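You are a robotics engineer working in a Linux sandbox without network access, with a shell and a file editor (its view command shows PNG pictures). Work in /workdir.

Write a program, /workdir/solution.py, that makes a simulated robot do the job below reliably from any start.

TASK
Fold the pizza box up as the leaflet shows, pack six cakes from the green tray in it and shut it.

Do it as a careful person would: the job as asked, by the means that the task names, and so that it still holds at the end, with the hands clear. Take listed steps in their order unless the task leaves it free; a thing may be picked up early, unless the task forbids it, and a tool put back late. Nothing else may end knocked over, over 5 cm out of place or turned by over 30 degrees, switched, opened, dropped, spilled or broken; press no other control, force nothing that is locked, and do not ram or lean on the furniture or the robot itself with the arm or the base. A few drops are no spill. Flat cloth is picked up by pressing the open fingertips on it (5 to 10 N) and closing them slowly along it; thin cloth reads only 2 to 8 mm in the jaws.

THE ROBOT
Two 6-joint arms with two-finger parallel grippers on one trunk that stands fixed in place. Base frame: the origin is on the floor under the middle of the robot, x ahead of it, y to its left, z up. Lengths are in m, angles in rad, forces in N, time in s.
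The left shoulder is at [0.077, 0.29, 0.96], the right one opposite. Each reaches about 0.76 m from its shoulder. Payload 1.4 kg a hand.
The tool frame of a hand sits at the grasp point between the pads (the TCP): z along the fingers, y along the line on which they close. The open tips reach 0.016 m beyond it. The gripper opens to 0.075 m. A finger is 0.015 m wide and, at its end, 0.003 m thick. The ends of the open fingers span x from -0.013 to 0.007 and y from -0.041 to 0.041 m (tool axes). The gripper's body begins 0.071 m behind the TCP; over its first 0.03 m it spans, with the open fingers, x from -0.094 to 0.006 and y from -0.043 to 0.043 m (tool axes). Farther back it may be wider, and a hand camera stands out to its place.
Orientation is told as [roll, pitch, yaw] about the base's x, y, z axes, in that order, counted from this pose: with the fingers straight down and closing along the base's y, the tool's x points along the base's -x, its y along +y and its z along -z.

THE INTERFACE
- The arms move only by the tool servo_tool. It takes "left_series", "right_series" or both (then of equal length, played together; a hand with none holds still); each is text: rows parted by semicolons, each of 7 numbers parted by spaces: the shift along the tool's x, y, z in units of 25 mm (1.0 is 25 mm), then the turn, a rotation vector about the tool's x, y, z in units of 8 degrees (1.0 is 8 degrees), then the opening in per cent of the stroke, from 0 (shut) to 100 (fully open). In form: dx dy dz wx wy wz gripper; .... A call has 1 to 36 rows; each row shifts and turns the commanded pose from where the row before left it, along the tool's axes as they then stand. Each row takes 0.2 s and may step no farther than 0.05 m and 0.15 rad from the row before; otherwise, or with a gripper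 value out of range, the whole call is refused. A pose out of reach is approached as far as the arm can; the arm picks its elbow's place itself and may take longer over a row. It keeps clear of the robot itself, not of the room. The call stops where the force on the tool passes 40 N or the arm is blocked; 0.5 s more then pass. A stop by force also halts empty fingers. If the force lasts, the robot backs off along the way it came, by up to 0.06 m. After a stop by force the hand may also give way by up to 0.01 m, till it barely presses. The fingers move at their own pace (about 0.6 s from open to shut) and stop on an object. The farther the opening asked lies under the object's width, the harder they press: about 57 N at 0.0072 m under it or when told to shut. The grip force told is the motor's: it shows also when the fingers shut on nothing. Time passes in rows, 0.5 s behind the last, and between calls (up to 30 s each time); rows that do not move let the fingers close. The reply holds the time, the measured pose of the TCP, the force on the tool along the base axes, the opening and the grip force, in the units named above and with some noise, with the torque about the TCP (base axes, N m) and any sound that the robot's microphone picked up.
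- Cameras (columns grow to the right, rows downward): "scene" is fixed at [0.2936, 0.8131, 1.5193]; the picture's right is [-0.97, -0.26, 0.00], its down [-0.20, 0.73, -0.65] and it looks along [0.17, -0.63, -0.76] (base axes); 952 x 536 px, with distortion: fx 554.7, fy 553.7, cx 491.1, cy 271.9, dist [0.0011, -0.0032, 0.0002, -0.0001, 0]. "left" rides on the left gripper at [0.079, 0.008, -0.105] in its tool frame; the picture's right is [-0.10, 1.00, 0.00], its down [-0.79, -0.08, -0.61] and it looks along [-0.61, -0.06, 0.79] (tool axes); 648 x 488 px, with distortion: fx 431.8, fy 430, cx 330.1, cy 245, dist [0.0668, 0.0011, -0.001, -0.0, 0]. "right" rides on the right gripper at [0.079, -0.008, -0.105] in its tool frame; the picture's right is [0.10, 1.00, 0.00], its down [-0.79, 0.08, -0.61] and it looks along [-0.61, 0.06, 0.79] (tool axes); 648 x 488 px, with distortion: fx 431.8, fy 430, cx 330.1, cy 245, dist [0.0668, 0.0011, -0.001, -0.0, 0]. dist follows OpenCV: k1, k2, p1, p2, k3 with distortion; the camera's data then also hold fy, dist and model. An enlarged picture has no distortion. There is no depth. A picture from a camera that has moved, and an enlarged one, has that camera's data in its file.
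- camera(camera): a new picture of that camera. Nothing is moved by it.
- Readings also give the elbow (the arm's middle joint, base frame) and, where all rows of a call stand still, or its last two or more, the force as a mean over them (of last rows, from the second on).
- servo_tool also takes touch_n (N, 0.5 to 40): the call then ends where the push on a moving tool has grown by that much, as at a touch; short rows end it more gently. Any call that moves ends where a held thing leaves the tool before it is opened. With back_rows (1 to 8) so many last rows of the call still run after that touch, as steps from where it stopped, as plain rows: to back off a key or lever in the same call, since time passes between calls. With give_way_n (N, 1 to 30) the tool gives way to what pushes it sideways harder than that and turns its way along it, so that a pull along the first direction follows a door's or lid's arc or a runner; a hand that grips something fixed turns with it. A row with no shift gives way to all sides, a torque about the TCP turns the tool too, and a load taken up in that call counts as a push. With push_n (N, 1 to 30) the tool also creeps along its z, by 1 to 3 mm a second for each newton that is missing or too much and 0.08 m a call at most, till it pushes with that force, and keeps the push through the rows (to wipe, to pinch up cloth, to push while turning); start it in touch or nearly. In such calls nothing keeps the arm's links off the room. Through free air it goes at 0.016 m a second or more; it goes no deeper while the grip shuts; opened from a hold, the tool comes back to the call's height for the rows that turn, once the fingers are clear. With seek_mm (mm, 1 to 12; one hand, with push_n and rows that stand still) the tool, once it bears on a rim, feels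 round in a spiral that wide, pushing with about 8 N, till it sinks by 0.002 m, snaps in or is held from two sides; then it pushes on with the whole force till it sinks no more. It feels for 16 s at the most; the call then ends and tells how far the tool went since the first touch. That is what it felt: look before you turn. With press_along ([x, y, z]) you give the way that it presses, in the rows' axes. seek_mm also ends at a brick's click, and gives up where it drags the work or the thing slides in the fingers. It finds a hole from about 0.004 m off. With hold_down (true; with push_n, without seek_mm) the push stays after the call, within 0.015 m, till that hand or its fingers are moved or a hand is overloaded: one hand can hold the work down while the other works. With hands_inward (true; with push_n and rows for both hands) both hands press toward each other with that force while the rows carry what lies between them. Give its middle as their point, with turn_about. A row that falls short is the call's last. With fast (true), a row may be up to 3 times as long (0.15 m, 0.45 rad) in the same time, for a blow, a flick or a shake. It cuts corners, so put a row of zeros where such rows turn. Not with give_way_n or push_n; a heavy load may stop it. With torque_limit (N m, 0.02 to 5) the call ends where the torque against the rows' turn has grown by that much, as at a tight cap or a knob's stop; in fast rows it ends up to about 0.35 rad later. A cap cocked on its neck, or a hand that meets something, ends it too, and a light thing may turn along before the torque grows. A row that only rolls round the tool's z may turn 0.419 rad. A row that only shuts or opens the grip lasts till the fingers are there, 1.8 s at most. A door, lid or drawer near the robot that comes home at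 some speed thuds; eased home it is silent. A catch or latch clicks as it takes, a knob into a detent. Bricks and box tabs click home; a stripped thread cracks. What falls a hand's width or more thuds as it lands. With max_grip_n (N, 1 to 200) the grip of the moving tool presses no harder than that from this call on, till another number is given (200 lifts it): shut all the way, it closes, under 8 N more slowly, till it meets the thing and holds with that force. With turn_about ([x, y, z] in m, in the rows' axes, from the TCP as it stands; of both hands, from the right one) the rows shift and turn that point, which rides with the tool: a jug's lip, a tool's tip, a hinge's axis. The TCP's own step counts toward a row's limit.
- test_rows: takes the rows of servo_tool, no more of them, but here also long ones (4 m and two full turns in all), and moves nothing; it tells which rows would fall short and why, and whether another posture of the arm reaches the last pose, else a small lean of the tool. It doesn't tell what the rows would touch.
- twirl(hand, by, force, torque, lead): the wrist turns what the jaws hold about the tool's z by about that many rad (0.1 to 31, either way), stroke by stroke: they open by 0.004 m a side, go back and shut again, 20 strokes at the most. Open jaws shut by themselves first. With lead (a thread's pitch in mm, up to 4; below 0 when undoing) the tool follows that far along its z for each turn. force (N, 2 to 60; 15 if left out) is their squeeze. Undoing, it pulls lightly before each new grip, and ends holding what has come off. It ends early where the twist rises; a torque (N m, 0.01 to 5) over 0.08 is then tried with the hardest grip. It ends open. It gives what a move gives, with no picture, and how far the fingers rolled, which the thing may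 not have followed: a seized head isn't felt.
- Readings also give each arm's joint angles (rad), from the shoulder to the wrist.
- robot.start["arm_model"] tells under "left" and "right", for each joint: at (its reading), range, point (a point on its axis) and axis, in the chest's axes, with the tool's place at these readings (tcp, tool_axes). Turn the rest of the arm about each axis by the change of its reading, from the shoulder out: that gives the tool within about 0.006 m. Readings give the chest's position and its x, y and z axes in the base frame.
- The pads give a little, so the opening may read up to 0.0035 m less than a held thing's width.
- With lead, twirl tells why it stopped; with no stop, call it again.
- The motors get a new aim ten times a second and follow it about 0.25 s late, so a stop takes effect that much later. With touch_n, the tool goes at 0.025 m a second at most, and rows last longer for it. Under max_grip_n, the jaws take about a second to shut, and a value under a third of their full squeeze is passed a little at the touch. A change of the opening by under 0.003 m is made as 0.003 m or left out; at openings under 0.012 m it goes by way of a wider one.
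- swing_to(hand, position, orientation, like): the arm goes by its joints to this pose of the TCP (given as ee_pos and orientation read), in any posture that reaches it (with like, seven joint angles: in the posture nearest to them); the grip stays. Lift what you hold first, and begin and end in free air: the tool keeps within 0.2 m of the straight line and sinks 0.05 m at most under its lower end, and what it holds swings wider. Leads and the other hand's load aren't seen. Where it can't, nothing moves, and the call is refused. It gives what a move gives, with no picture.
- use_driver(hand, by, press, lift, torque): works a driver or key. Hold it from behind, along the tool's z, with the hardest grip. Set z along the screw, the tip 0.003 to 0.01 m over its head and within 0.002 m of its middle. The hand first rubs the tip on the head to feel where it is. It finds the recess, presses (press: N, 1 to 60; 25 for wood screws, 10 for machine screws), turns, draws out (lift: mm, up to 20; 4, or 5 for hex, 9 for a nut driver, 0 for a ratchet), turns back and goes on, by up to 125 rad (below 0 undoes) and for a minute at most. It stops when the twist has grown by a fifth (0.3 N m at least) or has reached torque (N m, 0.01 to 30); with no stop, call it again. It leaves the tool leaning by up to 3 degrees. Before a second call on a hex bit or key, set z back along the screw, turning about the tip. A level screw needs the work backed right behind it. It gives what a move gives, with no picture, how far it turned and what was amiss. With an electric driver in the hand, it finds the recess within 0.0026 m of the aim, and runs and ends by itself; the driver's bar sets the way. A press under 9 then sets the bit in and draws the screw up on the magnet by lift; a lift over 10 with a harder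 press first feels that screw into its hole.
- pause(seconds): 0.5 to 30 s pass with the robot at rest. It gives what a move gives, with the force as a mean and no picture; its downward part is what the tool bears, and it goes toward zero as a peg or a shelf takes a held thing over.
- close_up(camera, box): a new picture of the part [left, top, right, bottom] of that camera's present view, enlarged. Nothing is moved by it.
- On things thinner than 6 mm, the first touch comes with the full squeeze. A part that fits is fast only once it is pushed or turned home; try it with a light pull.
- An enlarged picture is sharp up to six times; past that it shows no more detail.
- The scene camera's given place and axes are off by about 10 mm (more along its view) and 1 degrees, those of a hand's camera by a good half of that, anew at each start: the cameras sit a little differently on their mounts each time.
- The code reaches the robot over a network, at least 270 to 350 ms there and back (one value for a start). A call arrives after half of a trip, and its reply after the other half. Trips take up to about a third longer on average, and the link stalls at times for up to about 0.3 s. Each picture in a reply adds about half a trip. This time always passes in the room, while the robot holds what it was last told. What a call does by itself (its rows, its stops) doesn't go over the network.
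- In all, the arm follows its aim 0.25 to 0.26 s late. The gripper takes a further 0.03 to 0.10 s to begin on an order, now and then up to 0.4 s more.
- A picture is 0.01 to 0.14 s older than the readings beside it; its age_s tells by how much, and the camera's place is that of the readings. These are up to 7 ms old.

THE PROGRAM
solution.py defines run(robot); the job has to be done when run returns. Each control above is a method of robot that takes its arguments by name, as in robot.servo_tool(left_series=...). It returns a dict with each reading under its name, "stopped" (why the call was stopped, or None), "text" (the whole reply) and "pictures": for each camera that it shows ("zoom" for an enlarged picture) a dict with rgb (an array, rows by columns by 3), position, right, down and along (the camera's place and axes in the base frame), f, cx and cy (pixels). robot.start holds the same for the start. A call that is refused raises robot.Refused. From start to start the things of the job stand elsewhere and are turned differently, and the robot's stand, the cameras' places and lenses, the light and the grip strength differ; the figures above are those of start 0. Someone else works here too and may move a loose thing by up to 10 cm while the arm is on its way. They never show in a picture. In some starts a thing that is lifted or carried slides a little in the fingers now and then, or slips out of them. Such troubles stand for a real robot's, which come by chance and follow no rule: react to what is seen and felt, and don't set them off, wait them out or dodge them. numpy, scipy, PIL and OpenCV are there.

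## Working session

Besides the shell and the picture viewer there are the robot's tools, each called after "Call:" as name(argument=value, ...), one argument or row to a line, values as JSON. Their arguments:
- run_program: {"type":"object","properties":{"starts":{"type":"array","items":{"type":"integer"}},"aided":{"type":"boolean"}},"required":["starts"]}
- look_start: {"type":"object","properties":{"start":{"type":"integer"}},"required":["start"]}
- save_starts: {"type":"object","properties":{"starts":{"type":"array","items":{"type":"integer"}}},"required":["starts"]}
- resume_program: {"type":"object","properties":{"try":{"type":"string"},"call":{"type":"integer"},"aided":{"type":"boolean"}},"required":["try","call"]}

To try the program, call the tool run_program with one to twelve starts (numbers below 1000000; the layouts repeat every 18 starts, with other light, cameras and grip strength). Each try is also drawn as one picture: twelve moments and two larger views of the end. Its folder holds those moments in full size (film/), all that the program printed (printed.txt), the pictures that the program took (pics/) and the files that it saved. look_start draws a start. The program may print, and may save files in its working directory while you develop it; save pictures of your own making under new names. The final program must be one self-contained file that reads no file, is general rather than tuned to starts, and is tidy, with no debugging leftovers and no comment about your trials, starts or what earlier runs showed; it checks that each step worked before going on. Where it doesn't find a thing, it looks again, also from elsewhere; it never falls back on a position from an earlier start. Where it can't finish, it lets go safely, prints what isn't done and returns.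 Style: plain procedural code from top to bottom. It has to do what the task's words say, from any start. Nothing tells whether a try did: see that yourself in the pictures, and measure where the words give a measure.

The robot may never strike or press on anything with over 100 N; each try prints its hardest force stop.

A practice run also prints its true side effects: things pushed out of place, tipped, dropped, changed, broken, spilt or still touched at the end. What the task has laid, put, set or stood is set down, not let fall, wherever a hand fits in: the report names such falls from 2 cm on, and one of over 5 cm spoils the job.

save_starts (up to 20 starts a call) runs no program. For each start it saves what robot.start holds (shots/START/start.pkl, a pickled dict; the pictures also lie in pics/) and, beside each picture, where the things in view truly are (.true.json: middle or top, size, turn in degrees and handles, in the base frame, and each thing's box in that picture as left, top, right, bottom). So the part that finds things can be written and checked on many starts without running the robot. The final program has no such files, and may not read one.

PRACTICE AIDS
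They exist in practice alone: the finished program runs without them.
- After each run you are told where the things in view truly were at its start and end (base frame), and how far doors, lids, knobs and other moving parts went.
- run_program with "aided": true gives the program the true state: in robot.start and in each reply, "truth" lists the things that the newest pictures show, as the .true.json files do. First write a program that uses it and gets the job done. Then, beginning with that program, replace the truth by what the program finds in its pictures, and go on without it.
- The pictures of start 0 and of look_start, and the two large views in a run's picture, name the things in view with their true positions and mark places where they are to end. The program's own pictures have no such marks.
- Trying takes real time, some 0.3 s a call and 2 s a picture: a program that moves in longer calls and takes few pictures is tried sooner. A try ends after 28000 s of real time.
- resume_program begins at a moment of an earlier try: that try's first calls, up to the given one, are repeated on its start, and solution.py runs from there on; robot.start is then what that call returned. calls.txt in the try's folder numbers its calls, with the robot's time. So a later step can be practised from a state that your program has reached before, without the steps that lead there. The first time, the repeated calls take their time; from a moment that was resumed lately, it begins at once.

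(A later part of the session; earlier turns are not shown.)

```bash
cd /workdir && sed -n 1,370p dev/two.py
```

```text
SPRINGBACK = [0, 13, 17, 29, 40, 54, 71, 102, 119, 144, 160], [0, 0, 3, 10, 16, 24, 34, 51, 63, 79, 94]
CREASE_MOMENT = 1.3
ROLL = 35


def springs_back(name, peak):
    believe(name, max(angle_of(name), np.interp(peak, *SPRINGBACK)))


def lifted(hand, height=0.075):
    aim = pose(*S['aim', hand][:3])
    return raised(hand, aim, max(height, aim[0][2] - TABLE + 0.04))


def lift(hand, height=0.075):
    make_room(hand, lifted(hand, height))
    go(hand, pose(*S['aim', hand][:3]), lifted(hand, height))


def let_go():
    play({hand: through(hand, [pose(*S['aim', hand][:3])]) for hand in HANDS})
    play({hand: through(hand, [lifted(hand)]) for hand in HANDS})


def hovering(hand, aim, distance=0.08):
    return eased(hand, pose(aim[0] - aim[1][:, 2] * distance, *aim[1:3]))


def hardest(hand, aim, direction, most=18.0):
    """The hardest push this way that the soft arm gives at this pose without taking itself for blocked."""
    (a, A, *_), (b, B, *_) = (strained(hand, pose(*aim[:3], unit(direction) * force)) for force in (0, 10))
    return unit(direction) * min(most, 1.0 / np.linalg.norm(b - a), 3.6 / Rotation.from_matrix(A.T @ B).magnitude())


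def reach_merit(hand, *poses):
    return np.interp(margin(hand, *poses), [-1, 0.04, 0.2], [-2, 0, 0.05])


def room_merit(room, least, ample):
    """Room counts a little up to an ample measure, and heavily where it falls under the least."""
    return np.interp(room, [least - 0.1, least, ample], [-2, 0, 2.5 * (ample - least)])


def stances(hand, spots, against, angles={}):
    """Poses in which the shut fingers can press on the card at these spots, each with its merit."""
    frames, found = panel_frames(angles), []
    for spot in spots:
        point = on_box(*(*spot, 0.003)[:3])
        out = outward(hand, point)
        for back, sideways, roll in itertools.product((-15, 0, 15, 28, 40), (-30, -15, 0, 15, 30), range(-100, 101, 40)):
            aim = pose(point, rot(cross(out, UP), back) @ rot(out, sideways) @ rot(UP, roll) @ facing(-out))
            if point[0] > S['edge'] + 0.012 and (reach := margin(hand, aim)) > 0.05:
                balls = spheres(hand, aim)
                if (room := off_card(balls[2:], frames)) > 0.004 and (height := (balls[14:, 2] - balls[14:, 3]).min() - TABLE) > 0.025:
                    aim = pose(*aim[:3], against + hardest(hand, aim, -UP))
                    room = min(room, 0.015) + min(height, 0.05)
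                    found.append((min(reach, 0.25) * 0.15 - np.hypot(back, sideways) * 0.0002 + 2 * room - 0.003 * aim[3][2]
                                  + room_merit(leeway(hand, aim), 0.01, 0.025), aim))
    return [stance for stance in found if stance[0] > 0]


def team_up(works, spots, against, angles):
    """The best pair of a work, given as (hand, merit, poses, particulars), and a hold for the other hand."""
    pairs, frames = [], panel_frames()
    for hand in {work[0] for work in works}:
        holder = other(hand)
        holds = [(merit, aim, claimed(holder, raised(holder, aim, 0.075)), taken(holder, aim)) for merit, aim in stances(holder, spots, against, angles)]
        rated = [(merit + reach_merit(hand, *poses) + 3 * min(off_card(spheres(hand, poses[1])[8:], frames), 0.012), poses, how)
                 for worker, merit, poses, how in works if worker == hand]
        for merit, poses, how in sorted(rated, key=lambda work: -work[0])[:14]:
            waiting, busy = claimed(hand, poses[0]), np.vstack([taken(hand, p) for p in poses])
            merit += room_merit(min(leeway(hand, p) for p in poses), 0.008, 0.022)
            for worth, aim, over, down in holds:
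                spin = max(abs(cross(p[0] - aim[0], p[3])[2]) for p in poses)
                room = room_merit(min(apart(over, waiting), apart(down, busy)), 0.028, 0.048)
                pairs.append((merit + worth + room - 0.2 * max(spin - 0.25, 0), hand, how, aim, poses))
    merit, hand, how, aim, poses = best(pairs)
    plan_info(hand, how, aim, poses, merit)  #D
    return hand, how, aim, poses[0]


def press(hand, aim):
    go(hand, raised(hand, aim, aim[0][2] - TABLE + 0.015))
    go(hand, pose(*aim[:3]), pose(*aim[:3], UP * aim[3][2] * 0.7), aim, step=0.006)


def get_ready(works, spots, against=np.zeros(3), angles={}):
    """Brings both hands over their places and looks; returns the working hand, the particulars of its work and the hold."""
    hand, how, stance, first = team_up(works, spots, against, angles)
    travel(hand, first)
    travel(other(hand), raised(other(hand), stance, max(0.075, stance[0][2] - TABLE + 0.03)))
    look(*HANDS)
    return hand, how, stance


def supposing(place, function, *arguments):
    """What the function would give with the box at this place."""
    now, X['box'] = X['box'], np.array(place, float)
    result = function(*arguments)
    X['box'] = now
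    return result


def best_place(ideal, rest=(-0.025, 0.06)):
    """The place nearest to an ideal one (x, y, degrees) where the box is clear of the tray, the leaflet and the trunk
    and has the point `rest` on the table. Returns the place, its cost and that of the present place."""
    origin, B = box_frame()
    rim, ideal = (placed(RIM, RIM_PANEL)[::4] - origin) @ B, np.multiply(ideal, [1, 1, np.pi / 180])

    def cost(place):
        points = supposing(place, lambda: box_frame()[0] + rim @ box_frame()[1].T)
        rooms = [off_room(np.c_[points, np.zeros(len(points))]), cdist(points[:, :2], S['tray'][:, :2]).min() - 0.06, supposing(place, on_box, *rest)[0] - S['edge']]
        return abs(place - ideal) @ [1, 0.5, 0.15] + 3 * np.maximum(0.028 - np.array(rooms), 0).sum()

    place = np.array([ideal[0], max(ideal[1], S['tray'][:, 1].max() + 0.3), ideal[2]])
    for step in [0.03] * 6 + [0.01] * 4 + [0.004] * 3:
        place = min((place + np.multiply(way, [step, step, 3 * step]) for way in itertools.product((0, -1, 1), repeat=3)), key=cost)
    return place, cost(place), cost(X['box'])


def drag(place):
    """Both hands press on the card and slide it to this place (x, y, turn); where the soft arms lag, they are sent farther."""
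    origin, change = box_frame()[0], place - X['box']

    def path(hand, aim):
        points = [origin + k * change * [1, 1, 0] + turned(UP * change[2] * k) @ (aim[0] - origin) for k in np.linspace(0, 1, 16)]
        pull = (points[-1] - points[0]) / max(np.linalg.norm(points[-1] - points[0]), 0.03)
        return [eased(hand, pose(point + 0.003 * pull, aim[1], 0, (0.5 * pull - UP) * 6), limit=24) for point in points]

    def spots(*vs):
        return [(u, v) for u in (-0.04, 0.02, 0.06) for v in vs if supposing(place, on_box, u, v)[0] > S['edge'] + 0.02][:2 * len(vs)]

    works = [('left', merit, [raised('left', aim, 0.075), *path('left', aim)[::15]], aim) for merit, aim in stances('left', spots(0.16), np.zeros(3))]
    _, *aims = get_ready(works, spots(-0.02, -0.11))
    for hand, aim in zip(HANDS, aims):
        press(hand, pose(*aim[:3], -UP * 6))
    play({hand: (way := path(hand, aim)) + way[-1:] * 2 for hand, aim in zip(HANDS, aims)})
    for _ in range(4):
        lags = {hand: (S['aim', hand][0] - measured(hand)[0]) * [1, 1, 0] for hand in HANDS}
        show('dragged to %s' % np.round(place * [1000, 1000, 57.3]), HANDS)  #D
        if max(map(np.linalg.norm, lags.values())) < 0.006:
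            break
        for hand, lag in lags.items():
            S['trim', hand] = S['trim', hand] + lag * min(0.9, 0.018 / (np.linalg.norm(lag) + 1e-6))
        play({hand: [S['aim', hand]] * 3 for hand in HANDS})
    X['box'] = place
    S.update({('trim', hand): np.zeros(3) for hand in HANDS})
    play({hand: [pose(*S['aim', hand][:3], -UP * 4)] * 2 for hand in HANDS})
    let_go()


def section(name, place, sign, sideways, way=1):
    """An upright plane across a crease of the base: a point under the crease, the way outward, the axes of a tool that closes in it."""
    outline = PANELS[name][1]
    along = unit(outline[1] - outline[0])
    out = box_frame()[1] @ cross(UP, along) * way
    R = rot(out, sideways) @ facing(sign * cross(out, UP))
    return on_box(*((outline[0] + outline[1]) / 2 + np.abs(along) * place)[:2], max(-0.006 * R[2, 0], 0.01 * R[2, 0])), out, R


def finger(plane, s, z, push=0.0, down=0.0, gap=0.07, lean=4.0, which=1):
    """The pose that has the outer fingertip (or the inner one) at s beyond the crease and z over the table, and pushes inward and down."""
    point, out, R = plane
    T = rot(cross(UP, out), lean)
    return pose(point + out * s + UP * z - which * T @ out * gap / 2, T @ R, gap, -out * push - UP * down)


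def fingertip(hand, plane, which=1):
    """Where that fingertip has got to in the plane."""
    point, out, _ = plane
    tip, R = measured(hand)
    tip = tip - FLEX * S['aim', hand][3][:3] + which * R[:, 1] * np.sign(R[:, 1] @ out) * S['reply'][hand + '_grip_width'] / 2
    return np.array([out, UP]) @ (tip - point)


def catch_path(plane, width, force, resistance, top):
    """Carries an edge up by friction till the crease has given way."""
    path = []
    for a in np.radians(top) * np.linspace(0, 1, 23) ** 1.35:
        along, across = force * np.cos(a), resistance * min(1, 0.12 + a / 0.24)
        path.append(finger(plane, width * np.cos(a), width * np.sin(a), along * np.cos(a) + across * np.sin(a), along * np.sin(a) - across * np.cos(a)))
    return path


def feel_table(hand, plane, s):
    """Sets the outer finger on the table and returns the plane with the height that it felt."""
    go(hand, finger(plane, s, 0.015))
    go(hand, finger(plane, s, 0), finger(plane, s, 0, 0, 4), step=0.006, wait=1)
    info('table', hand, plane)  #D
    return plane[0] + UP * np.clip(fingertip(hand, plane)[1], -0.003, 0.008), *plane[1:]


def awkwardness(plane, width, place, sign, sideways, way=1):
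    """A flap is best taken in its middle, with the hand upright, and not just at the table's edge."""
    return -0.001 * abs(sideways) - 0.1 * abs(place) - 3 * max(0.025 - abs((plane[0] + plane[1] * width)[0] - S['edge'] - 0.005), 0)


def catch_edge(name, width, way, force, top, spots, onward=lambda plane: [], angles={}):
    """Lifts the edge that lies this far from a crease, outward or across the base, while the other hand holds the card down beyond it."""
    resistance = CREASE_MOMENT * np.linalg.norm(np.diff(PANELS[name][1][:2], axis=0)) / width + 0.2
    works = []
    for hand, *how in itertools.product(HANDS, (-0.045, -0.015, 0.015), (-1, 1), range(-36, 37, 6), [way]):
        plane = section(name, *how)
        poses = [eased(hand, finger(plane, width + 0.01, 0.08)), *catch_path(plane, width, force, resistance, top)[::11], *onward(plane)[::-5]]
        works.append((hand, awkwardness(plane, width, *how), poses, how))
    hand, how, stance = get_ready(works, spots, plane[1] * force * 0.45, angles)
    press(other(hand), stance)
    point, out, R = plane = feel_table(hand, section(name, *how), width + 0.01)
    go(hand, finger(plane, width, 0, 3, 2), finger(plane, width, 0, force, 2), step=0.005, wait=2)
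    info('edge', hand, plane)  #D
    plane = point + out * np.clip(fingertip(hand, plane)[0] - width, -0.006, 0.006), out, R
    path = catch_path(plane, width, force, resistance, top)
    play({hand: path})
    info('carried', hand, plane)  #D
    return hand, plane, path


def break_side(where):
    """Breaks a side's crease: one hand holds that side flat, the other lifts the opposite edge of the blank."""
    name, width, sign = where + ' side', 0.2539, 1 if where == 'far' else -1
    hand, plane, path = catch_edge(name, width, -1, 6, 33, [(sign * 0.119, v) for v in (-0.06, -0.035, -0.01, 0.015)])
    s, z = fingertip(hand, plane)
    if np.hypot(s, z) > width - 0.013:
        springs_back(name, np.degrees(np.arctan2(z, s)))
        play({hand: path[-2:4:-2] + [finger(plane, width + 0.012, 0.012)]})
    note('broken r%.0f' % (np.hypot(s, z) * 1000))  #D
    let_go()


def sweep_pose(plane, width, angle, resistance):
    """Holds a flap at this angle: up to upright with the finger's face behind its edge, from there with the tip on its back."""
    a = np.radians(angle)
    depth = np.interp(angle, [90, 130], [0.014, 0.009])
    if angle <= 90:
        push = resistance * np.interp(angle, [20, 90], [1.6, 1])
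        return finger(plane, width * np.cos(a) + 0.001, max(0.002, width * np.sin(a) - depth), push, (push * np.sin(a) - resistance) * np.cos(a),
                      np.interp(angle, [50, 90], [0.07, 0.03]))
    radius, force = width - depth, resistance * width / (width - depth)
    return finger(plane, radius * np.cos(a) + HALF_CARD * np.sin(a), HALF_CARD + radius * np.sin(a) - HALF_CARD * np.cos(a),
                  force * np.sin(a), -force * np.cos(a), 0.03)


def last_push(hand, plane, width, peak, resistance):
    """A side that is to stay upright has to be pressed hard against its stop."""
    aim = sweep_pose(plane, width, peak, resistance)
    return pose(*aim[:3], hardest(hand, aim, -0.42 * plane[1] - UP, 15.0)) if peak > 130 else aim


def raise_flap(name, width, peak, places, spots):
    """Raises a flap of the base whose edge is off the table while the other hand holds the base down."""
    resistance = CREASE_MOMENT * np.linalg.norm(np.diff(PANELS[name][1][:2], axis=0)) / width
    works = []
    for hand, *how in itertools.product(HANDS, places, (-1, 1), range(-42, 43, 6)):
        plane = section(name, *how)
        poses = [eased(hand, finger(plane, width + 0.01, 0.08)), finger(plane, 0.02, width + 0.035, gap=0.04), *(sweep_pose(plane, width, a, resistance) for a in (10, 50, 90)), last_push(hand, plane, width, peak, resistance)]
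        works.append((hand, awkwardness(plane, width, *how), poses, how))
    hand, how, stance = get_ready(works, spots, plane[1] * resistance * 0.7)
    press(other(hand), stance)
    now = angle_of(name)
    plane = feel_table(hand, section(name, *how), width * np.cos(np.radians(now)) + 0.01)
    go(hand, *(sweep_pose(plane, width, a, resistance * min(1, 0.1 + (a - now) / 25)) for a in np.linspace(now, min(peak - 6, 138), 24)),
       last_push(hand, plane, width, peak, resistance), step=0.02, wait=3)
    for _ in range(4):
        if peak > 130 and fingertip(hand, plane)[1] > 0.0245:
            info('dwell', hand, plane)  #D
            go(hand, S['aim', hand], wait=2)
    s, z = fingertip(hand, plane)
    reached = np.degrees(np.arctan2(z - HALF_CARD, s) - HALF_CARD / width)
    info('reached %.0f F%.0f' % (reached, np.linalg.norm(S['aim', hand][3])), hand, plane)  #D
    springs_back(name, reached)
    now = angle_of(name)
    go(hand, *(sweep_pose(plane, width, a, resistance * k) for a, k in zip(np.linspace(reached, min(now, 90), 6), np.linspace(1, 0, 6))),
       finger(plane, width * np.cos(np.radians(now)) + 0.014, width * np.sin(np.radians(now)) - 0.008, gap=0.04))
    info('off', hand, plane)  #D
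    let_go()


def fold_side(where):
    sign = 1 if where == 'near' else -1
    raise_flap(where + ' side', 0.0509, 148, (-0.045, -0.015, 0.015), [(sign * u, v) for u in (0.055,) for v in (-0.06, -0.035, -0.01, 0.015)])


def grasping(hand, name, point, R, gap, angles):
    """The pose of a hand that holds a panel by its faces; point and axes are told for the flat blank."""
    turns, shifts = panel_frames(angles)
    k = NAMES.index(name)
    return eased(hand, pose(turns[k] @ point + shifts[k], turns[k] @ R, gap), limit=10)


def along_knots(knots, n):
    return [[np.interp(k, np.arange(len(knots)), column) for column in zip(*knots)] for k in np.linspace(0, len(knots) - 1, n)]


def wall_grip(how, gap=0.0, force=0.0):
    """The right hand's pose on the double front wall."""
    u, sign, lean = how
    B = box_frame()[1]
    return pose(on_box(u, -0.078, 0.027), rot(B[:, 1], -lean) @ facing(sign * B[:, 0]), gap, -UP * force, -B[:, 0] * force * 0.015)


def wall_grips():
    """The ways to grip the front wall where it now stands, with the merit of each and the room that it takes up."""
    found = {}
    for how in itertools.product((-0.06, -0.02, 0.02, 0.06), (-1, 1), range(0, 41, 10)):
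        aim = wall_grip(how, 0, 8)
        reach = margin('right', aim, hovering('right', aim, 0.05))
        if reach > 0.04 and aim[0][0] > S['edge'] + 0.012:
            room = min(leeway('right', aim), leeway('right', hovering('right', wall_grip(how, 0.05))))
            found[how] = np.interp(reach, [0.04, 0.15], [0, 0.02]) + room_merit(room, 0.012, 0.022) - 0.0002 * how[2], taken('right', aim)
    return found


def take_box(how):
    """The right hand grips the front wall."""
    travel('right', hovering('right', wall_grip(how, 0.05), 0.08))
    look('right')
    settle('right', hovering('right', wall_grip(how, 0.05), 0.04))
    go('right', wall_grip(how, 0.05), step=0.012, wait=1)
    go('right', wall_grip(how), wait=4)
    show('taken %s' % (how,), ['right'])  #D
    if MOCK: return  #D
    if not 0.004 < S['reply']['right_grip_width'] < 0.02:
        raise Trouble('the front wall is not in the fingers')


def move_box(how, place):
    steps = along_knots([X['box'], place], 2 + int(np.linalg.norm((place - X['box']) * [40, 40, 9])))
    go('right', *(supposing(step, wall_grip, how, 0, 1) for step in steps))
    X['box'] = place
    go('right', wall_grip(how, 0, 8), wait=1)
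    show('moved to %s' % np.round(place * [1000, 1000, 57.3]), ['right'])  #D


def leave_box(how):
    go('right', wall_grip(how), wall_grip(how, 0.035), wait=2)
    go('right', hovering('right', S['aim', 'right'], 0.07))


def carry(place):
    """Moves the formed box to this place."""
    here, there = wall_grips(), supposing(place, wall_grips)
    how = best((here[how][0] + there[how][0] - 0.1 * abs(how[0]), how) for how in here if how in there)[1]
    take_box(how)
    move_box(how, place)
    leave_box(how)


def tab_path(name, point, R, ahead, peak, lid, n):
    """The left hand comes to a panel, takes it by its faces and turns it in to `peak`, while it leans the lid to that angle."""
    outline, now = PANELS[name][1], angle_of(name)
    point = np.array([*point, HALF_CARD]) + R[:, 0] * 0.004
    first = grasping('left', name, point, rot(outline[1] - outline[0], ahead) @ R, 0.055 if outline[0, 1] > 0.1 else 0.035, {})
    bends = (dict(zip((name, 'lid'), (np.interp(k, [0, 1], [now + max(ahead, 0), peak]), np.interp(k, [0, 0.5], [angle_of('lid'), lid])))) for k in np.linspace(0, 1, n))
    return [hovering('left', first, 0.06), first, *(grasping('left', name, point, R, 0, angles) for angles in bends)]


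def tab_works(name, point, directions, peak, lids):
    """The ways to bend a panel with the fingers in one of these directions, the first of which are the better."""
    works = []
    for (rank, into), sign, ahead, lid in itertools.product(enumerate(directions), (-1, 1), (0, -12, 12), lids):
        R = np.array([cross(sign * UP, into), sign * UP, into]).T
        if 'wing' not in name or R[0, 0] * point[0] < 0:
            how = name, point, R, ahead, peak, lid
            works.append(('left', -0.0005 * abs(ahead) - 0.008 * rank - 0.0004 * abs(lid - angle_of('lid')), tab_path(*how, 5), how))
    return works


def bend_tab(how):
```

```bash
cd /workdir && sed -n 370,720p dev/two.py
```

```text
def bend_tab(how):
    """Bends the panel and holds it a while, so that its crease takes the set."""
    name, point, R, _, peak, lid = how
    hand, poses = 'left', tab_path(*how, 21)
    settle(hand, hovering(hand, poses[1], 0.03))
    go(hand, poses[1], step=0.01, wait=1)
    go(hand, poses[2], wait=4)
    show('grip', [hand])  #D
    go(hand, *poses[3:], turn=0.14, wait=1)
    S['robot'].pause(seconds=12)
    peep('peak', hand)  #D
    believe(name, 0.59 * (peak - 5))
    poses = [grasping(hand, name, np.array([*point, HALF_CARD]) + R[:, 0] * 0.004, R, 0, {name: angle, 'lid': lid}) for angle in np.linspace(peak, angle_of(name) + 8, 10)]
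    go(hand, *poses, turn=0.14)
    go(hand, pose(*poses[-1][:2], 0.04), wait=2)
    go(hand, hovering(hand, S['aim', hand], 0.05 if name.endswith('ear') else 0.09))
    lift(hand)


def fold_front_ear(where):
    u = 1 if where == 'far' else -1
    works = tab_works(where + ' front ear', (u * 0.127, -0.116), [rot(UP, u * tilt) @ [-u, 0, 0] for tilt in (0, 12, -12, 24)], 140, [0])
    _, how, stance = get_ready(works, [(-u * 0.07, -0.17), (-u * 0.03, -0.17)])
    press('right', stance)
    bend_tab(how)
    let_go()


def fold_held(name, point, directions, peak, lids, yaws):
    """The right hand turns the box to where the left one can best bend this panel, and holds it there."""
    def options(cost):
        grips, found = wall_grips(), []
        works = [(merit + reach_merit('left', *poses), poses, how) for _, merit, poses, how in tab_works(name, point, directions, peak, lids)]
        for merit, poses, how in sorted(works, key=lambda work: -work[0])[:6]:
            busy = np.vstack([taken('left', p) for p in poses])
            merit += room_merit(min(leeway('left', p) for p in poses), 0.012, 0.028) + 3 * min(off_card(spheres('left', poses[1])[8:]), 0.012) - cost
            found += [(merit + worth + here[grip][0] + room_merit(apart(busy, holding), 0.035, 0.055), X['box'], grip, how)
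                      for grip, (worth, holding) in grips.items() if grip in here]
        return found

    here = wall_grips()
    places = [best_place([x, 0.115, yaw])[:2] for yaw in yaws for x in (0.38, 0.41, 0.44)]
    merit, place, grip, how = best(option for place, cost in places for option in supposing(place, options, 0.2 * cost + 0.02 * abs(place[2] - X['box'][2])))
    take_box(grip)
    move_box(grip, place)
    plan_info('left', [*how[3:], np.degrees(np.arcsin(how[2][int(name.endswith('ear')), 2]))], S['aim', 'right'], tab_path(*how, 9), merit)  #D
    inspect(hands=['left'])
    travel('left', tab_path(*how, 2)[0])
    look('left')
    bend_tab(how)
    leave_box(grip)


def fold_back_ear(where):
    u = 1 if where == 'far' else -1
    fold_held(where + ' back ear', (u * 0.127, 0.118), [rot(UP, -u * tilt) @ [-u, 0, 0] for tilt in (12, 0, -12)], 156, [0], (-15, 0, 15))


def fold_wing(where):
    u = 1 if where == 'far' else -1
    fold_held(where + ' wing', (u * 0.128, 0.25), [rot(UP, -u * tilt) @ [0, -1, 0] for tilt in (20, 14, 8, 2)], 157, angle_of('lid') + np.array([0, -15, 15]), (0, 15, 30, 45, 60))


def fold_lid_flap():
    fold_held('lid flap', (0.03, 0.305), [rot(UP, tilt) @ [0, -1, 0] for tilt in (0, 20, -20)], 118, np.array([65, 55, 45]) - angle_of('back wall'), (-15, 0, 15))


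FLOOR = [(u, v) for u in (-0.06, -0.04, -0.02) for v in (-0.025, -0.01, 0.005)]


def tip_base(name):
    """Breaks the crease of the front or back wall: one hand holds that wall flat, the other lifts the base by a side."""
    v = 1 if name == 'back wall' else -1

    def path(hand, where, place, sign, tilt):
        u = 1 if where == 'far' else -1
        R = rot(UP, tilt) @ np.array([(0, -sign * u, 0), (0, 0, sign), (-u, 0, 0)]).T
        tip, R = grasping(hand, where + ' side', np.array([u * 0.132, place, HALF_CARD]), R, 0, {})[:2]
        point, out, _ = section(name, 0, 1, 0)
        turns = [(rot(cross(UP, out), a), min(1, a / 14)) for a in np.linspace(0, 40, 13)]
        return [pose(tip, R, 0.035)] + [eased(hand, pose(point + T @ (tip - point), T @ R, 0, T @ UP * 2.8 * k), limit=10) for T, k in turns]

    works = []
    for hand, *how in itertools.product(HANDS, ('near', 'far'), (-0.025 * v, -0.055 * v), (-1, 1), (-30, -15, 0, 15, 30)):
        poses = path(hand, *how)
        works.append((hand, -0.0005 * abs(how[3]), [hovering(hand, poses[0], 0.06), *poses[::5], poses[-1]], how))
    hand, how, stance = get_ready(works, [(0, v * 0.099)])
    press(other(hand), stance)
    poses = path(hand, *how)
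    go(hand, hovering(hand, poses[0], 0.04), poses[0], step=0.02, wait=1)
    go(hand, poses[1], wait=3)
    show('grip', [hand])  #D
    go(hand, *poses[1:], wait=2)
    show('tipped', [hand])  #D
    springs_back(name, 27)
    go(hand, *poses[-2:0:-1])
    go(hand, poses[0], wait=2)
    let_go()


def raise_front():
    raise_flap('front wall', 0.1065, 90, (-0.02, 0, 0.02), [(u, 0.025) for u in (-0.04, -0.015, 0.015, 0.04)])


def roll_pose(plane, wall, fold, moment, gap=0.03):
    """The inner finger holds the inner wall bent over by `fold` from the front wall, pressing as steeply as friction lets it."""
    w, f, radius = np.radians(wall), np.radians(wall + fold), 0.044
    steep = f + np.radians(np.interp(fold, [0, 25, 80, 105], [0, 17, 17, 5]))
    return finger(plane, 0.051 * np.cos(w) + radius * np.cos(f) + 0.003 * np.sin(f), HALF_CARD + 0.051 * np.sin(w) + radius * np.sin(f) - HALF_CARD * np.cos(f),
                  moment / radius * np.sin(steep), -moment / radius * np.cos(steep), gap, np.interp(wall + fold, [110, 165], [10, -8]), -1)


def tuck_pose(plane, fold):
    """Bends the inner wall down by this angle with the inner finger while the outer one backs the front wall."""
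    f = np.radians(fold)
    s = -0.004 - 0.037 * np.cos(f) - HALF_CARD * np.sin(f)
    return finger(plane, s, 0.0525 - 0.037 * np.sin(f) + HALF_CARD * np.cos(f), np.interp(fold, [0, 25, 50], [-1, -2, 0]), np.interp(fold, [0, 45, 80], [8.5, 6, 3]),
                  np.interp(fold, [25, 50], [0.016, 0.003]) - s, np.interp(fold, [0, 25], [-8, 0]), -1)


def roll_path(plane):
    """Breaks the wall top's crease against the ears, lets them spring back, and rolls the inner wall over them and down."""
    now, width = angle_of('front wall'), 0.1065
    path = [finger(plane, width * np.cos(np.radians(now)) + 0.022, width * np.sin(np.radians(now)) - 0.016, 0, 0, 0.03, 10, -1)]
    for knots, n in [([(now + 5, 0, 0.02), (86, 5, 0.13)], 8), ([(88, 10, 0.18), (91, 27, 0.28), (90, 70, 0.29)], 12),
                     ([(88, 62, 0.2), (66, 36, 0.06)], 4), ([(70, 44, 0.1), (80, 72, 0.28), (80, 102, 0.36, 0.055)], 12)]:
        path += [roll_pose(plane, *knot) for knot in along_knots([(*knot, 0.03)[:4] for knot in knots], n)]
    return path + [tuck_pose(plane, fold) for fold in np.linspace(5, 80, 16)]


def roll_front():
    works = []
    for hand, *how in itertools.product(HANDS, (-0.03, 0, 0.03), (-1, 1), range(-48, 49, 6)):
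        path = roll_path(section('front wall', *how))
        works.append((hand, -0.001 * abs(how[2]) - 0.1 * abs(how[0]), [raised(hand, path[0], 0.12)] + path[::9] + path[-1:], how))
    hand, how, stance = get_ready(works, [(u, v) for u in (-0.05, 0, 0.05) for v in (0.02, 0.04)], box_frame()[1][:, 1] * -2)
    plane = section('front wall', *how)
    press(other(hand), stance)
    if angle_of('front wall') < 82:
        path = roll_path(plane)
        go(hand, raised(hand, path[0], 0.12), path[0], wait=1)
        for i in range(1, len(path), 4):
            go(hand, *path[i:i + 4])
            info('roll %.0f' % (S['reply'][hand + '_grip_width'] * 1000), hand, plane, -1)  #D
    else:
        go(hand, *(finger(plane, -0.0035, z, 0, 0, 0.04, 0, 0) for z in (0.09, 0.02)), step=0.015)
    for name in ('front wall', 'wall top', 'inner wall', 'near front ear', 'far front ear'):
        believe(name, 90)
    seat_tabs(hand, plane)


def seat_tabs(hand, plane):
    """One hand pinches the double wall and lets it slip while the other presses on its top, till the tabs click into their slots."""
    holder, pinch = other(hand), finger(plane, -0.0035, 0.015, 0, 2, 0.004, 0, 0)
    go(hand, pinch, wait=5)
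    info('shut %.1f' % (S['reply'][hand + '_grip_width'] * 1000), hand, plane, -1)  #D
    busy = claimed(hand, pinch)
    options = [(merit + 0.06 * abs(aim[1][:, 0] @ plane[1]) + 3 * min(apart(claimed(holder, p), busy) for p in (aim, raised(holder, aim, 0.08))).clip(None, 0.045), aim)
               for merit, aim in stances(holder, [(u, -0.077, 0.055) for u in (-0.07, -0.045, 0.045, 0.07)], np.zeros(3))]
    stance = best(options)[1]
    plan_info(hand, [], stance, [pinch], 0)  #D
    lift(holder, 0.08)
    travel(holder, raised(holder, stance, 0.08))
    press(holder, stance)
    for _ in range(4):
        go(hand, pinch, wait=3)
        go(hand, pose(*pinch[:2], 0.022, pinch[3][:3]), wait=4)
        show('slipped clicks %d' % S['clicks'])  #D
        if MOCK: S['clicks'] = 2  #D
        if S['clicks'] >= 2:
            break
    let_go()


def holding_lid(plane, wall, lid, gap=0.0, depth=0.065, pull=0.0, push=0.0):
    """Holds the lid by its faces from above, pulls along it and pushes across it; the plane is that of the lid's crease in the flat blank."""
    w, a, radius = np.radians(wall), np.radians(wall + lid), 0.1963 - depth
    return finger(plane, 0.051 * (np.cos(w) - 1) + radius * np.cos(a), HALF_CARD + 0.051 * np.sin(w) + radius * np.sin(a),
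                  push * np.sin(a) - pull * np.cos(a), -push * np.cos(a) - pull * np.sin(a), gap, 90 - wall - lid, 0)


def lid_pull(plane):
    """The lid's crease is the weaker one, so the back wall is raised by a pull along the lid."""
    return [holding_lid(plane, wall, 100 - 0.85 * wall, 0, 0.065, np.interp(wall, [10, 30, 70], [2, 4, 4.5]), np.interp(wall, [10, 70], [0.5, 2])) for wall in range(10, 71, 4)]


def raise_lid():
    width, resistance = 0.1963, 1.0
    hand, plane, _ = catch_edge('lid', width, 1, 7, 62, [(u, v) for u in (-0.07, -0.055, -0.04) for v in (0.005, 0.02)], lid_pull, {'back wall': 65, 'lid': 45})
    go(hand, eased(hand, finger(plane, 0.13, 0.19)), finger(plane, 0.21, 0.13), finger(plane, 0.21, 0.03))
    info('freed', hand, plane)  #D
    go(hand, *(sweep_pose(plane, width, a, resistance) for a in np.linspace(12, 112, 24)), step=0.015, wait=1)
    picture('right'); info('swept', hand, plane)  #D
    go(hand, holding_lid(plane, 8, 90, 0.03), step=0.012)
    path = lid_pull(plane)
    go(hand, holding_lid(plane, 8, 90), wait=4)
    picture('right'); info('grasped %.1f' % (S['reply'][hand + '_grip_width'] * 1000), hand, plane, 0)  #D
    go(hand, *path, wait=1)
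    S['robot'].pause(seconds=10)
    peep('lid', 'right')  #D
    believe('back wall', 30)
    believe('lid', 53)
    go(hand, holding_lid(plane, 50, 42), holding_lid(plane, 27, 54), step=0.012)
    go(hand, holding_lid(plane, 27, 54, 0.05), wait=2)
    go(hand, eased(hand, holding_lid(plane, 27, 54, 0.05, -0.025)))
    lift(other(hand))


def wall_planes():
    """Planes across the back wall's crease in which the left hand can lie nearly level behind it, each with its merit."""
    for place, sign, sideways in itertools.product((-0.03, 0, 0.03), (-1, 1), range(-30, 31, 6)):
        _, out, R = section('back wall', place, sign, sideways)
        plane = on_box(place, 0.0815), out, R
        poses = [straddle(plane, 22, 0, 0.09), straddle(plane, 45, 0), straddle(plane, 90, 8), straddle(plane, 90, 6, 0, 17)]
        yield min(margin('left', *poses), 0.2) - 0.002 * abs(sideways) - abs(place), plane


def straddle(plane, wall, force, behind=0.0, lean=None):
    """The open hand pushes the back wall with its lower finger, while its upper one is over the lid."""
    lean = lean or np.interp(wall, [22, 50], [67, 75])
    w, steep = np.radians([wall, min(wall + 15, 98)])
    s, z = 0.043 * np.cos(w) + 0.002 * np.sin(w) + behind, HALF_CARD + 0.043 * np.sin(w) - HALF_CARD * np.cos(w) + 0.3 * max(behind - 0.035, 0)
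    tip, R, *rest = finger(plane, s, z, force * np.sin(steep), -force * np.cos(steep), OPEN, lean)
    lower, T = plane[0] + plane[1] * s + UP * z, rot(R[:, 2], np.interp(lean, [32, 60], [ROLL, 0]))
    return lower + T @ (tip - lower), T @ R, *rest


def holding_cake(hand, bottom, turn, lean, gap=0.0, rise=0.0, force=0.0):
    """The pose at a cake that stands on this point; the fingers lean away from the shoulder, turned about the upright by `turn`."""
    way = rot(UP, turn) @ outward(hand, bottom)
    R = rot(cross(way, UP), lean) @ facing(-way)
    return pose(bottom + UP * (0.017 + rise) + R @ [0.003, 0, 0.008], R, gap, -UP * force)


def cake_grips(hand, bottom, others):
    """For each lean of the hand, the best turn at a cake's place, with its merit."""
    frames, found = panel_frames(), {}
    cakes = np.array([(*cake[:2], cake[2] + 0.01, 0.023) for cake in others] + [(0, 0, 9, 0)])
    for lean, turn in itertools.product(range(0, 37, 6), range(-90, 91, 15)):
        poses = [holding_cake(hand, bottom, turn, lean, 0.056, rise) for rise in (0, 0.08)]
        reach = margin(hand, *poses)
        if reach > 0.04:
            balls = spheres(hand, poses[0])
            room = min(off_card(balls[2:], frames), 0.008) + 0.5 * min(apart(balls, cakes), 0.006) + min(*(leeway(hand, p) for p in (poses[0], hovering(hand, poses[1], 0.03))), 0.02)
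            found[lean] = max(found.get(lean, (-9,)), (0.2 * min(reach, 0.15) + 8 * room - 0.0004 * lean - 0.00005 * abs(turn), turn))
    return found


def nearest_cake(point, within):
    cakes = [cake for cake in S['cakes'] if np.linalg.norm((cake - point)[:2]) < within]
    return min(cakes, key=lambda cake: np.linalg.norm(cake - point), default=None)


def free_slots():
    slots = [on_box(u, v, 0.003) for v in (0.034, -0.025) for u in (0.056, 0, -0.056)]
    return [slot for slot in slots if nearest_cake(slot, 0.013) is None]


def pack_cake():
    """Carries the cake that suits best to the next free place in the box. One that lies astray in the box comes first."""
    def others(cake):
        return [rest for rest in S['cakes'] if rest is not cake]

    slots, options = free_slots(), []
    placed_well = [nearest_cake(on_box(u, v), 0.013) for u in (0.056, 0, -0.056) for v in (0.034, -0.025)]
    loose = [cake for cake in S['cakes'] if all(cake is not good for good in placed_well)]
    for cake in [cake for cake in loose if np.linalg.norm(cake - on_box(0, 0)) < 0.11] or loose:
        slot = next((slot for slot in slots if all(np.linalg.norm(rest - slot) > 0.047 for rest in others(cake))), slots[0])
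        for hand in HANDS:
            here, there = cake_grips(hand, cake, others(cake)), cake_grips(hand, slot, others(cake))
            options += [(here[lean][0] + there[lean][0] + 0.08 * (hand == 'right') + 0.05 * cake[1], hand, cake, slot, lean, here[lean][1], there[lean][1])
                        for lean in here if lean in there]
    merit, hand, cake, slot, lean, first, second = best(options)
    note('cake', round(merit, 3), hand, np.round(cake[:2] * 1000), lean, first, second)  #D
    travel(hand, hovering(hand, holding_cake(hand, cake, first, lean, 0.066, 0.03), 0.07), wait=1)
    note_cakes(snap(hand))
    if (cake := nearest_cake(cake, 0.02)) is None:
        raise Trouble('the cake is not where it was')
    settle(hand, holding_cake(hand, cake, first, lean, 0.066, 0.035))
    go(hand, holding_cake(hand, cake, first, lean, 0.066), step=0.012, wait=1)
    go(hand, holding_cake(hand, cake, first, lean), max_grip_n=4)
    show('cake', [hand])  #D
    if MOCK: S['reply'][hand + '_grip_width'] = 0.04; S['mock cakes'] = others(cake) + [slot]  #D
    if not 0.03 < S['reply'][hand + '_grip_width'] < 0.052:
        raise Trouble('no cake is in the fingers')
    S['cakes'] = others(cake)
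    make_room(hand, holding_cake(hand, slot, second, lean, 0, 0.075))
    go(hand, holding_cake(hand, cake, first, lean, 0, 0.075), holding_cake(hand, slot, second, lean, 0, 0.075), carrying=True)
    settle(hand, holding_cake(hand, slot, second, lean, 0, 0.034), step=0.015, carrying=True)
    go(hand, holding_cake(hand, slot, second, lean), holding_cake(hand, slot, second, lean, 0, 0, 1), step=0.008, wait=1, carrying=True)
    show('set', [hand])  #D
    go(hand, holding_cake(hand, slot, second, lean, 0.054), wait=2)
    go(hand, holding_cake(hand, slot, second, lean, 0.054, 0.04), hovering(hand, holding_cake(hand, slot, second, lean, 0.054, 0.04), 0.07), step=0.02, wait=1, max_grip_n=200)
    note_cakes(snap(hand))


def shut_lid():
    """The left hand pushes the back wall upright and the lid half down, so that its wings slip in before the back ears.
    The right one backs the box meanwhile. Then its upper finger bends the flap till the lower one meets the front wall,
    and carries it down behind that wall; last it presses the lid home."""
    back = best(wall_planes())[1]
    fronts = [section('front wall', 0, sign, sideways) for sign in (-1, 1) for sideways in range(-30, 31, 6)]
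    front = max(fronts, key=lambda plane: min(margin('right', finger(plane, -0.04, 0.125, 0, 0, 0, 38), *(finger(plane, s, z, 0, 0, 0.036, 61) for s, z in ((0, 0.02), (0.025, 0.1)))), 0.2) - 0.2 * abs(plane[2][2, 0]))

    def poking(s, z, push=0.0, down=0.0):
        return finger(front, s, z, push, down, 0, 38)

    def tucking(s, z, push=0.0, down=0.0):
        return finger(front, s, z, push, down, 0.036, 61)

    def squeeze(shape, *knots):
        """Each knot has the right fingertip's place, its push inward and down, and the left hand's lean."""
        knots = along_knots(knots, 6 * len(knots) - 5) + [knots[-1]] * 2
        play({'right': [shape(*knot[:4]) for knot in knots], 'left': [straddle(back, 90, 0.5 + 0.9 * knot[2], 0, knot[4]) for knot in knots]})
        info('sq %s' % np.round(fingertip('left', back) * 1000), 'right', front)  #D

    travel('right', poking(0.03, 0.1))
    settle('right', poking(0.012, 0.03))
    now = max(22, angle_of('back wall'))
    travel('left', straddle(back, now, 0, 0.13))
    settle('left', straddle(back, now, 0, 0.1))
    go('right', poking(0.002, 0.03), step=0.006)
    for knots in ([(now, 0, 0.1, 70), (now, 0, 0.05, 72), (now, 1, 0, 74)], [(now, 1, 0, 74), (70, 4.5, 0, 75), (90, 8, 0, 70)], [(90, 8, 0, 70), (90, 8, 0, 46)]):
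        knots = along_knots(knots, 12) + knots[-1:]
        play({'left': [straddle(back, *knot) for knot in knots], 'right': [poking(0.002, 0.03, max(knot[1] - 1, 0), 0.2 * knot[1]) for knot in knots]})
    S['robot'].pause(seconds=8)
    squeeze(poking, (0.002, 0.03, 7, 1.6, 46), (0.002, 0.03, 0, 0, 46))
    go('right', poking(0.045, 0.04), tucking(0.06, 0.1), step=0.015)
    go('left', straddle(back, 90, 0.5, 0, 42))
    settle('right', tucking(0.021, 0.097))
    peep('over', 'right')  #D
    knots = [(0.021, 0.097, 0, 0, 42), (0.021, 0.052, 0.5, 1, 42), (0.011, 0.044, 3.5, 2, 38), (0.002, 0.039, 7, 2, 32), (0.002, 0.019, 7, 4, 25), (0.012, 0.025, 0, 0, 25), (0.035, 0.04, 0, 0, 25)]
    for a, b in zip(knots, knots[1:]):
        squeeze(tucking, a, b)
    go('right', poking(0.025, 0.08), poking(0.01, 0.11), poking(-0.04, 0.105), step=0.02)
    go('left', straddle(back, 90, 0, 0.01, 50), straddle(back, 90, 0, 0.09, 55))
    settle('right', poking(-0.04, 0.09))
    peep('above', 'right')  #D
    for _ in range(3):
        go('right', poking(-0.04, 0.055, 0, 1.5), step=0.006, wait=1)
        peep('home', 'right')  #D
        if (high := fingertip('right', front)[1] - 0.055) < 0.003:
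            break
        S['trim', 'right'] = S['trim', 'right'] - UP * min(high, 0.008)
    S['robot'].pause(seconds=10)
    go('right', poking(-0.04, 0.06), poking(-0.02, 0.11), poking(0.08, 0.16), step=0.015)
    believe('back wall', 88)
    believe('lid', 90)
    believe('lid flap', 90)
```

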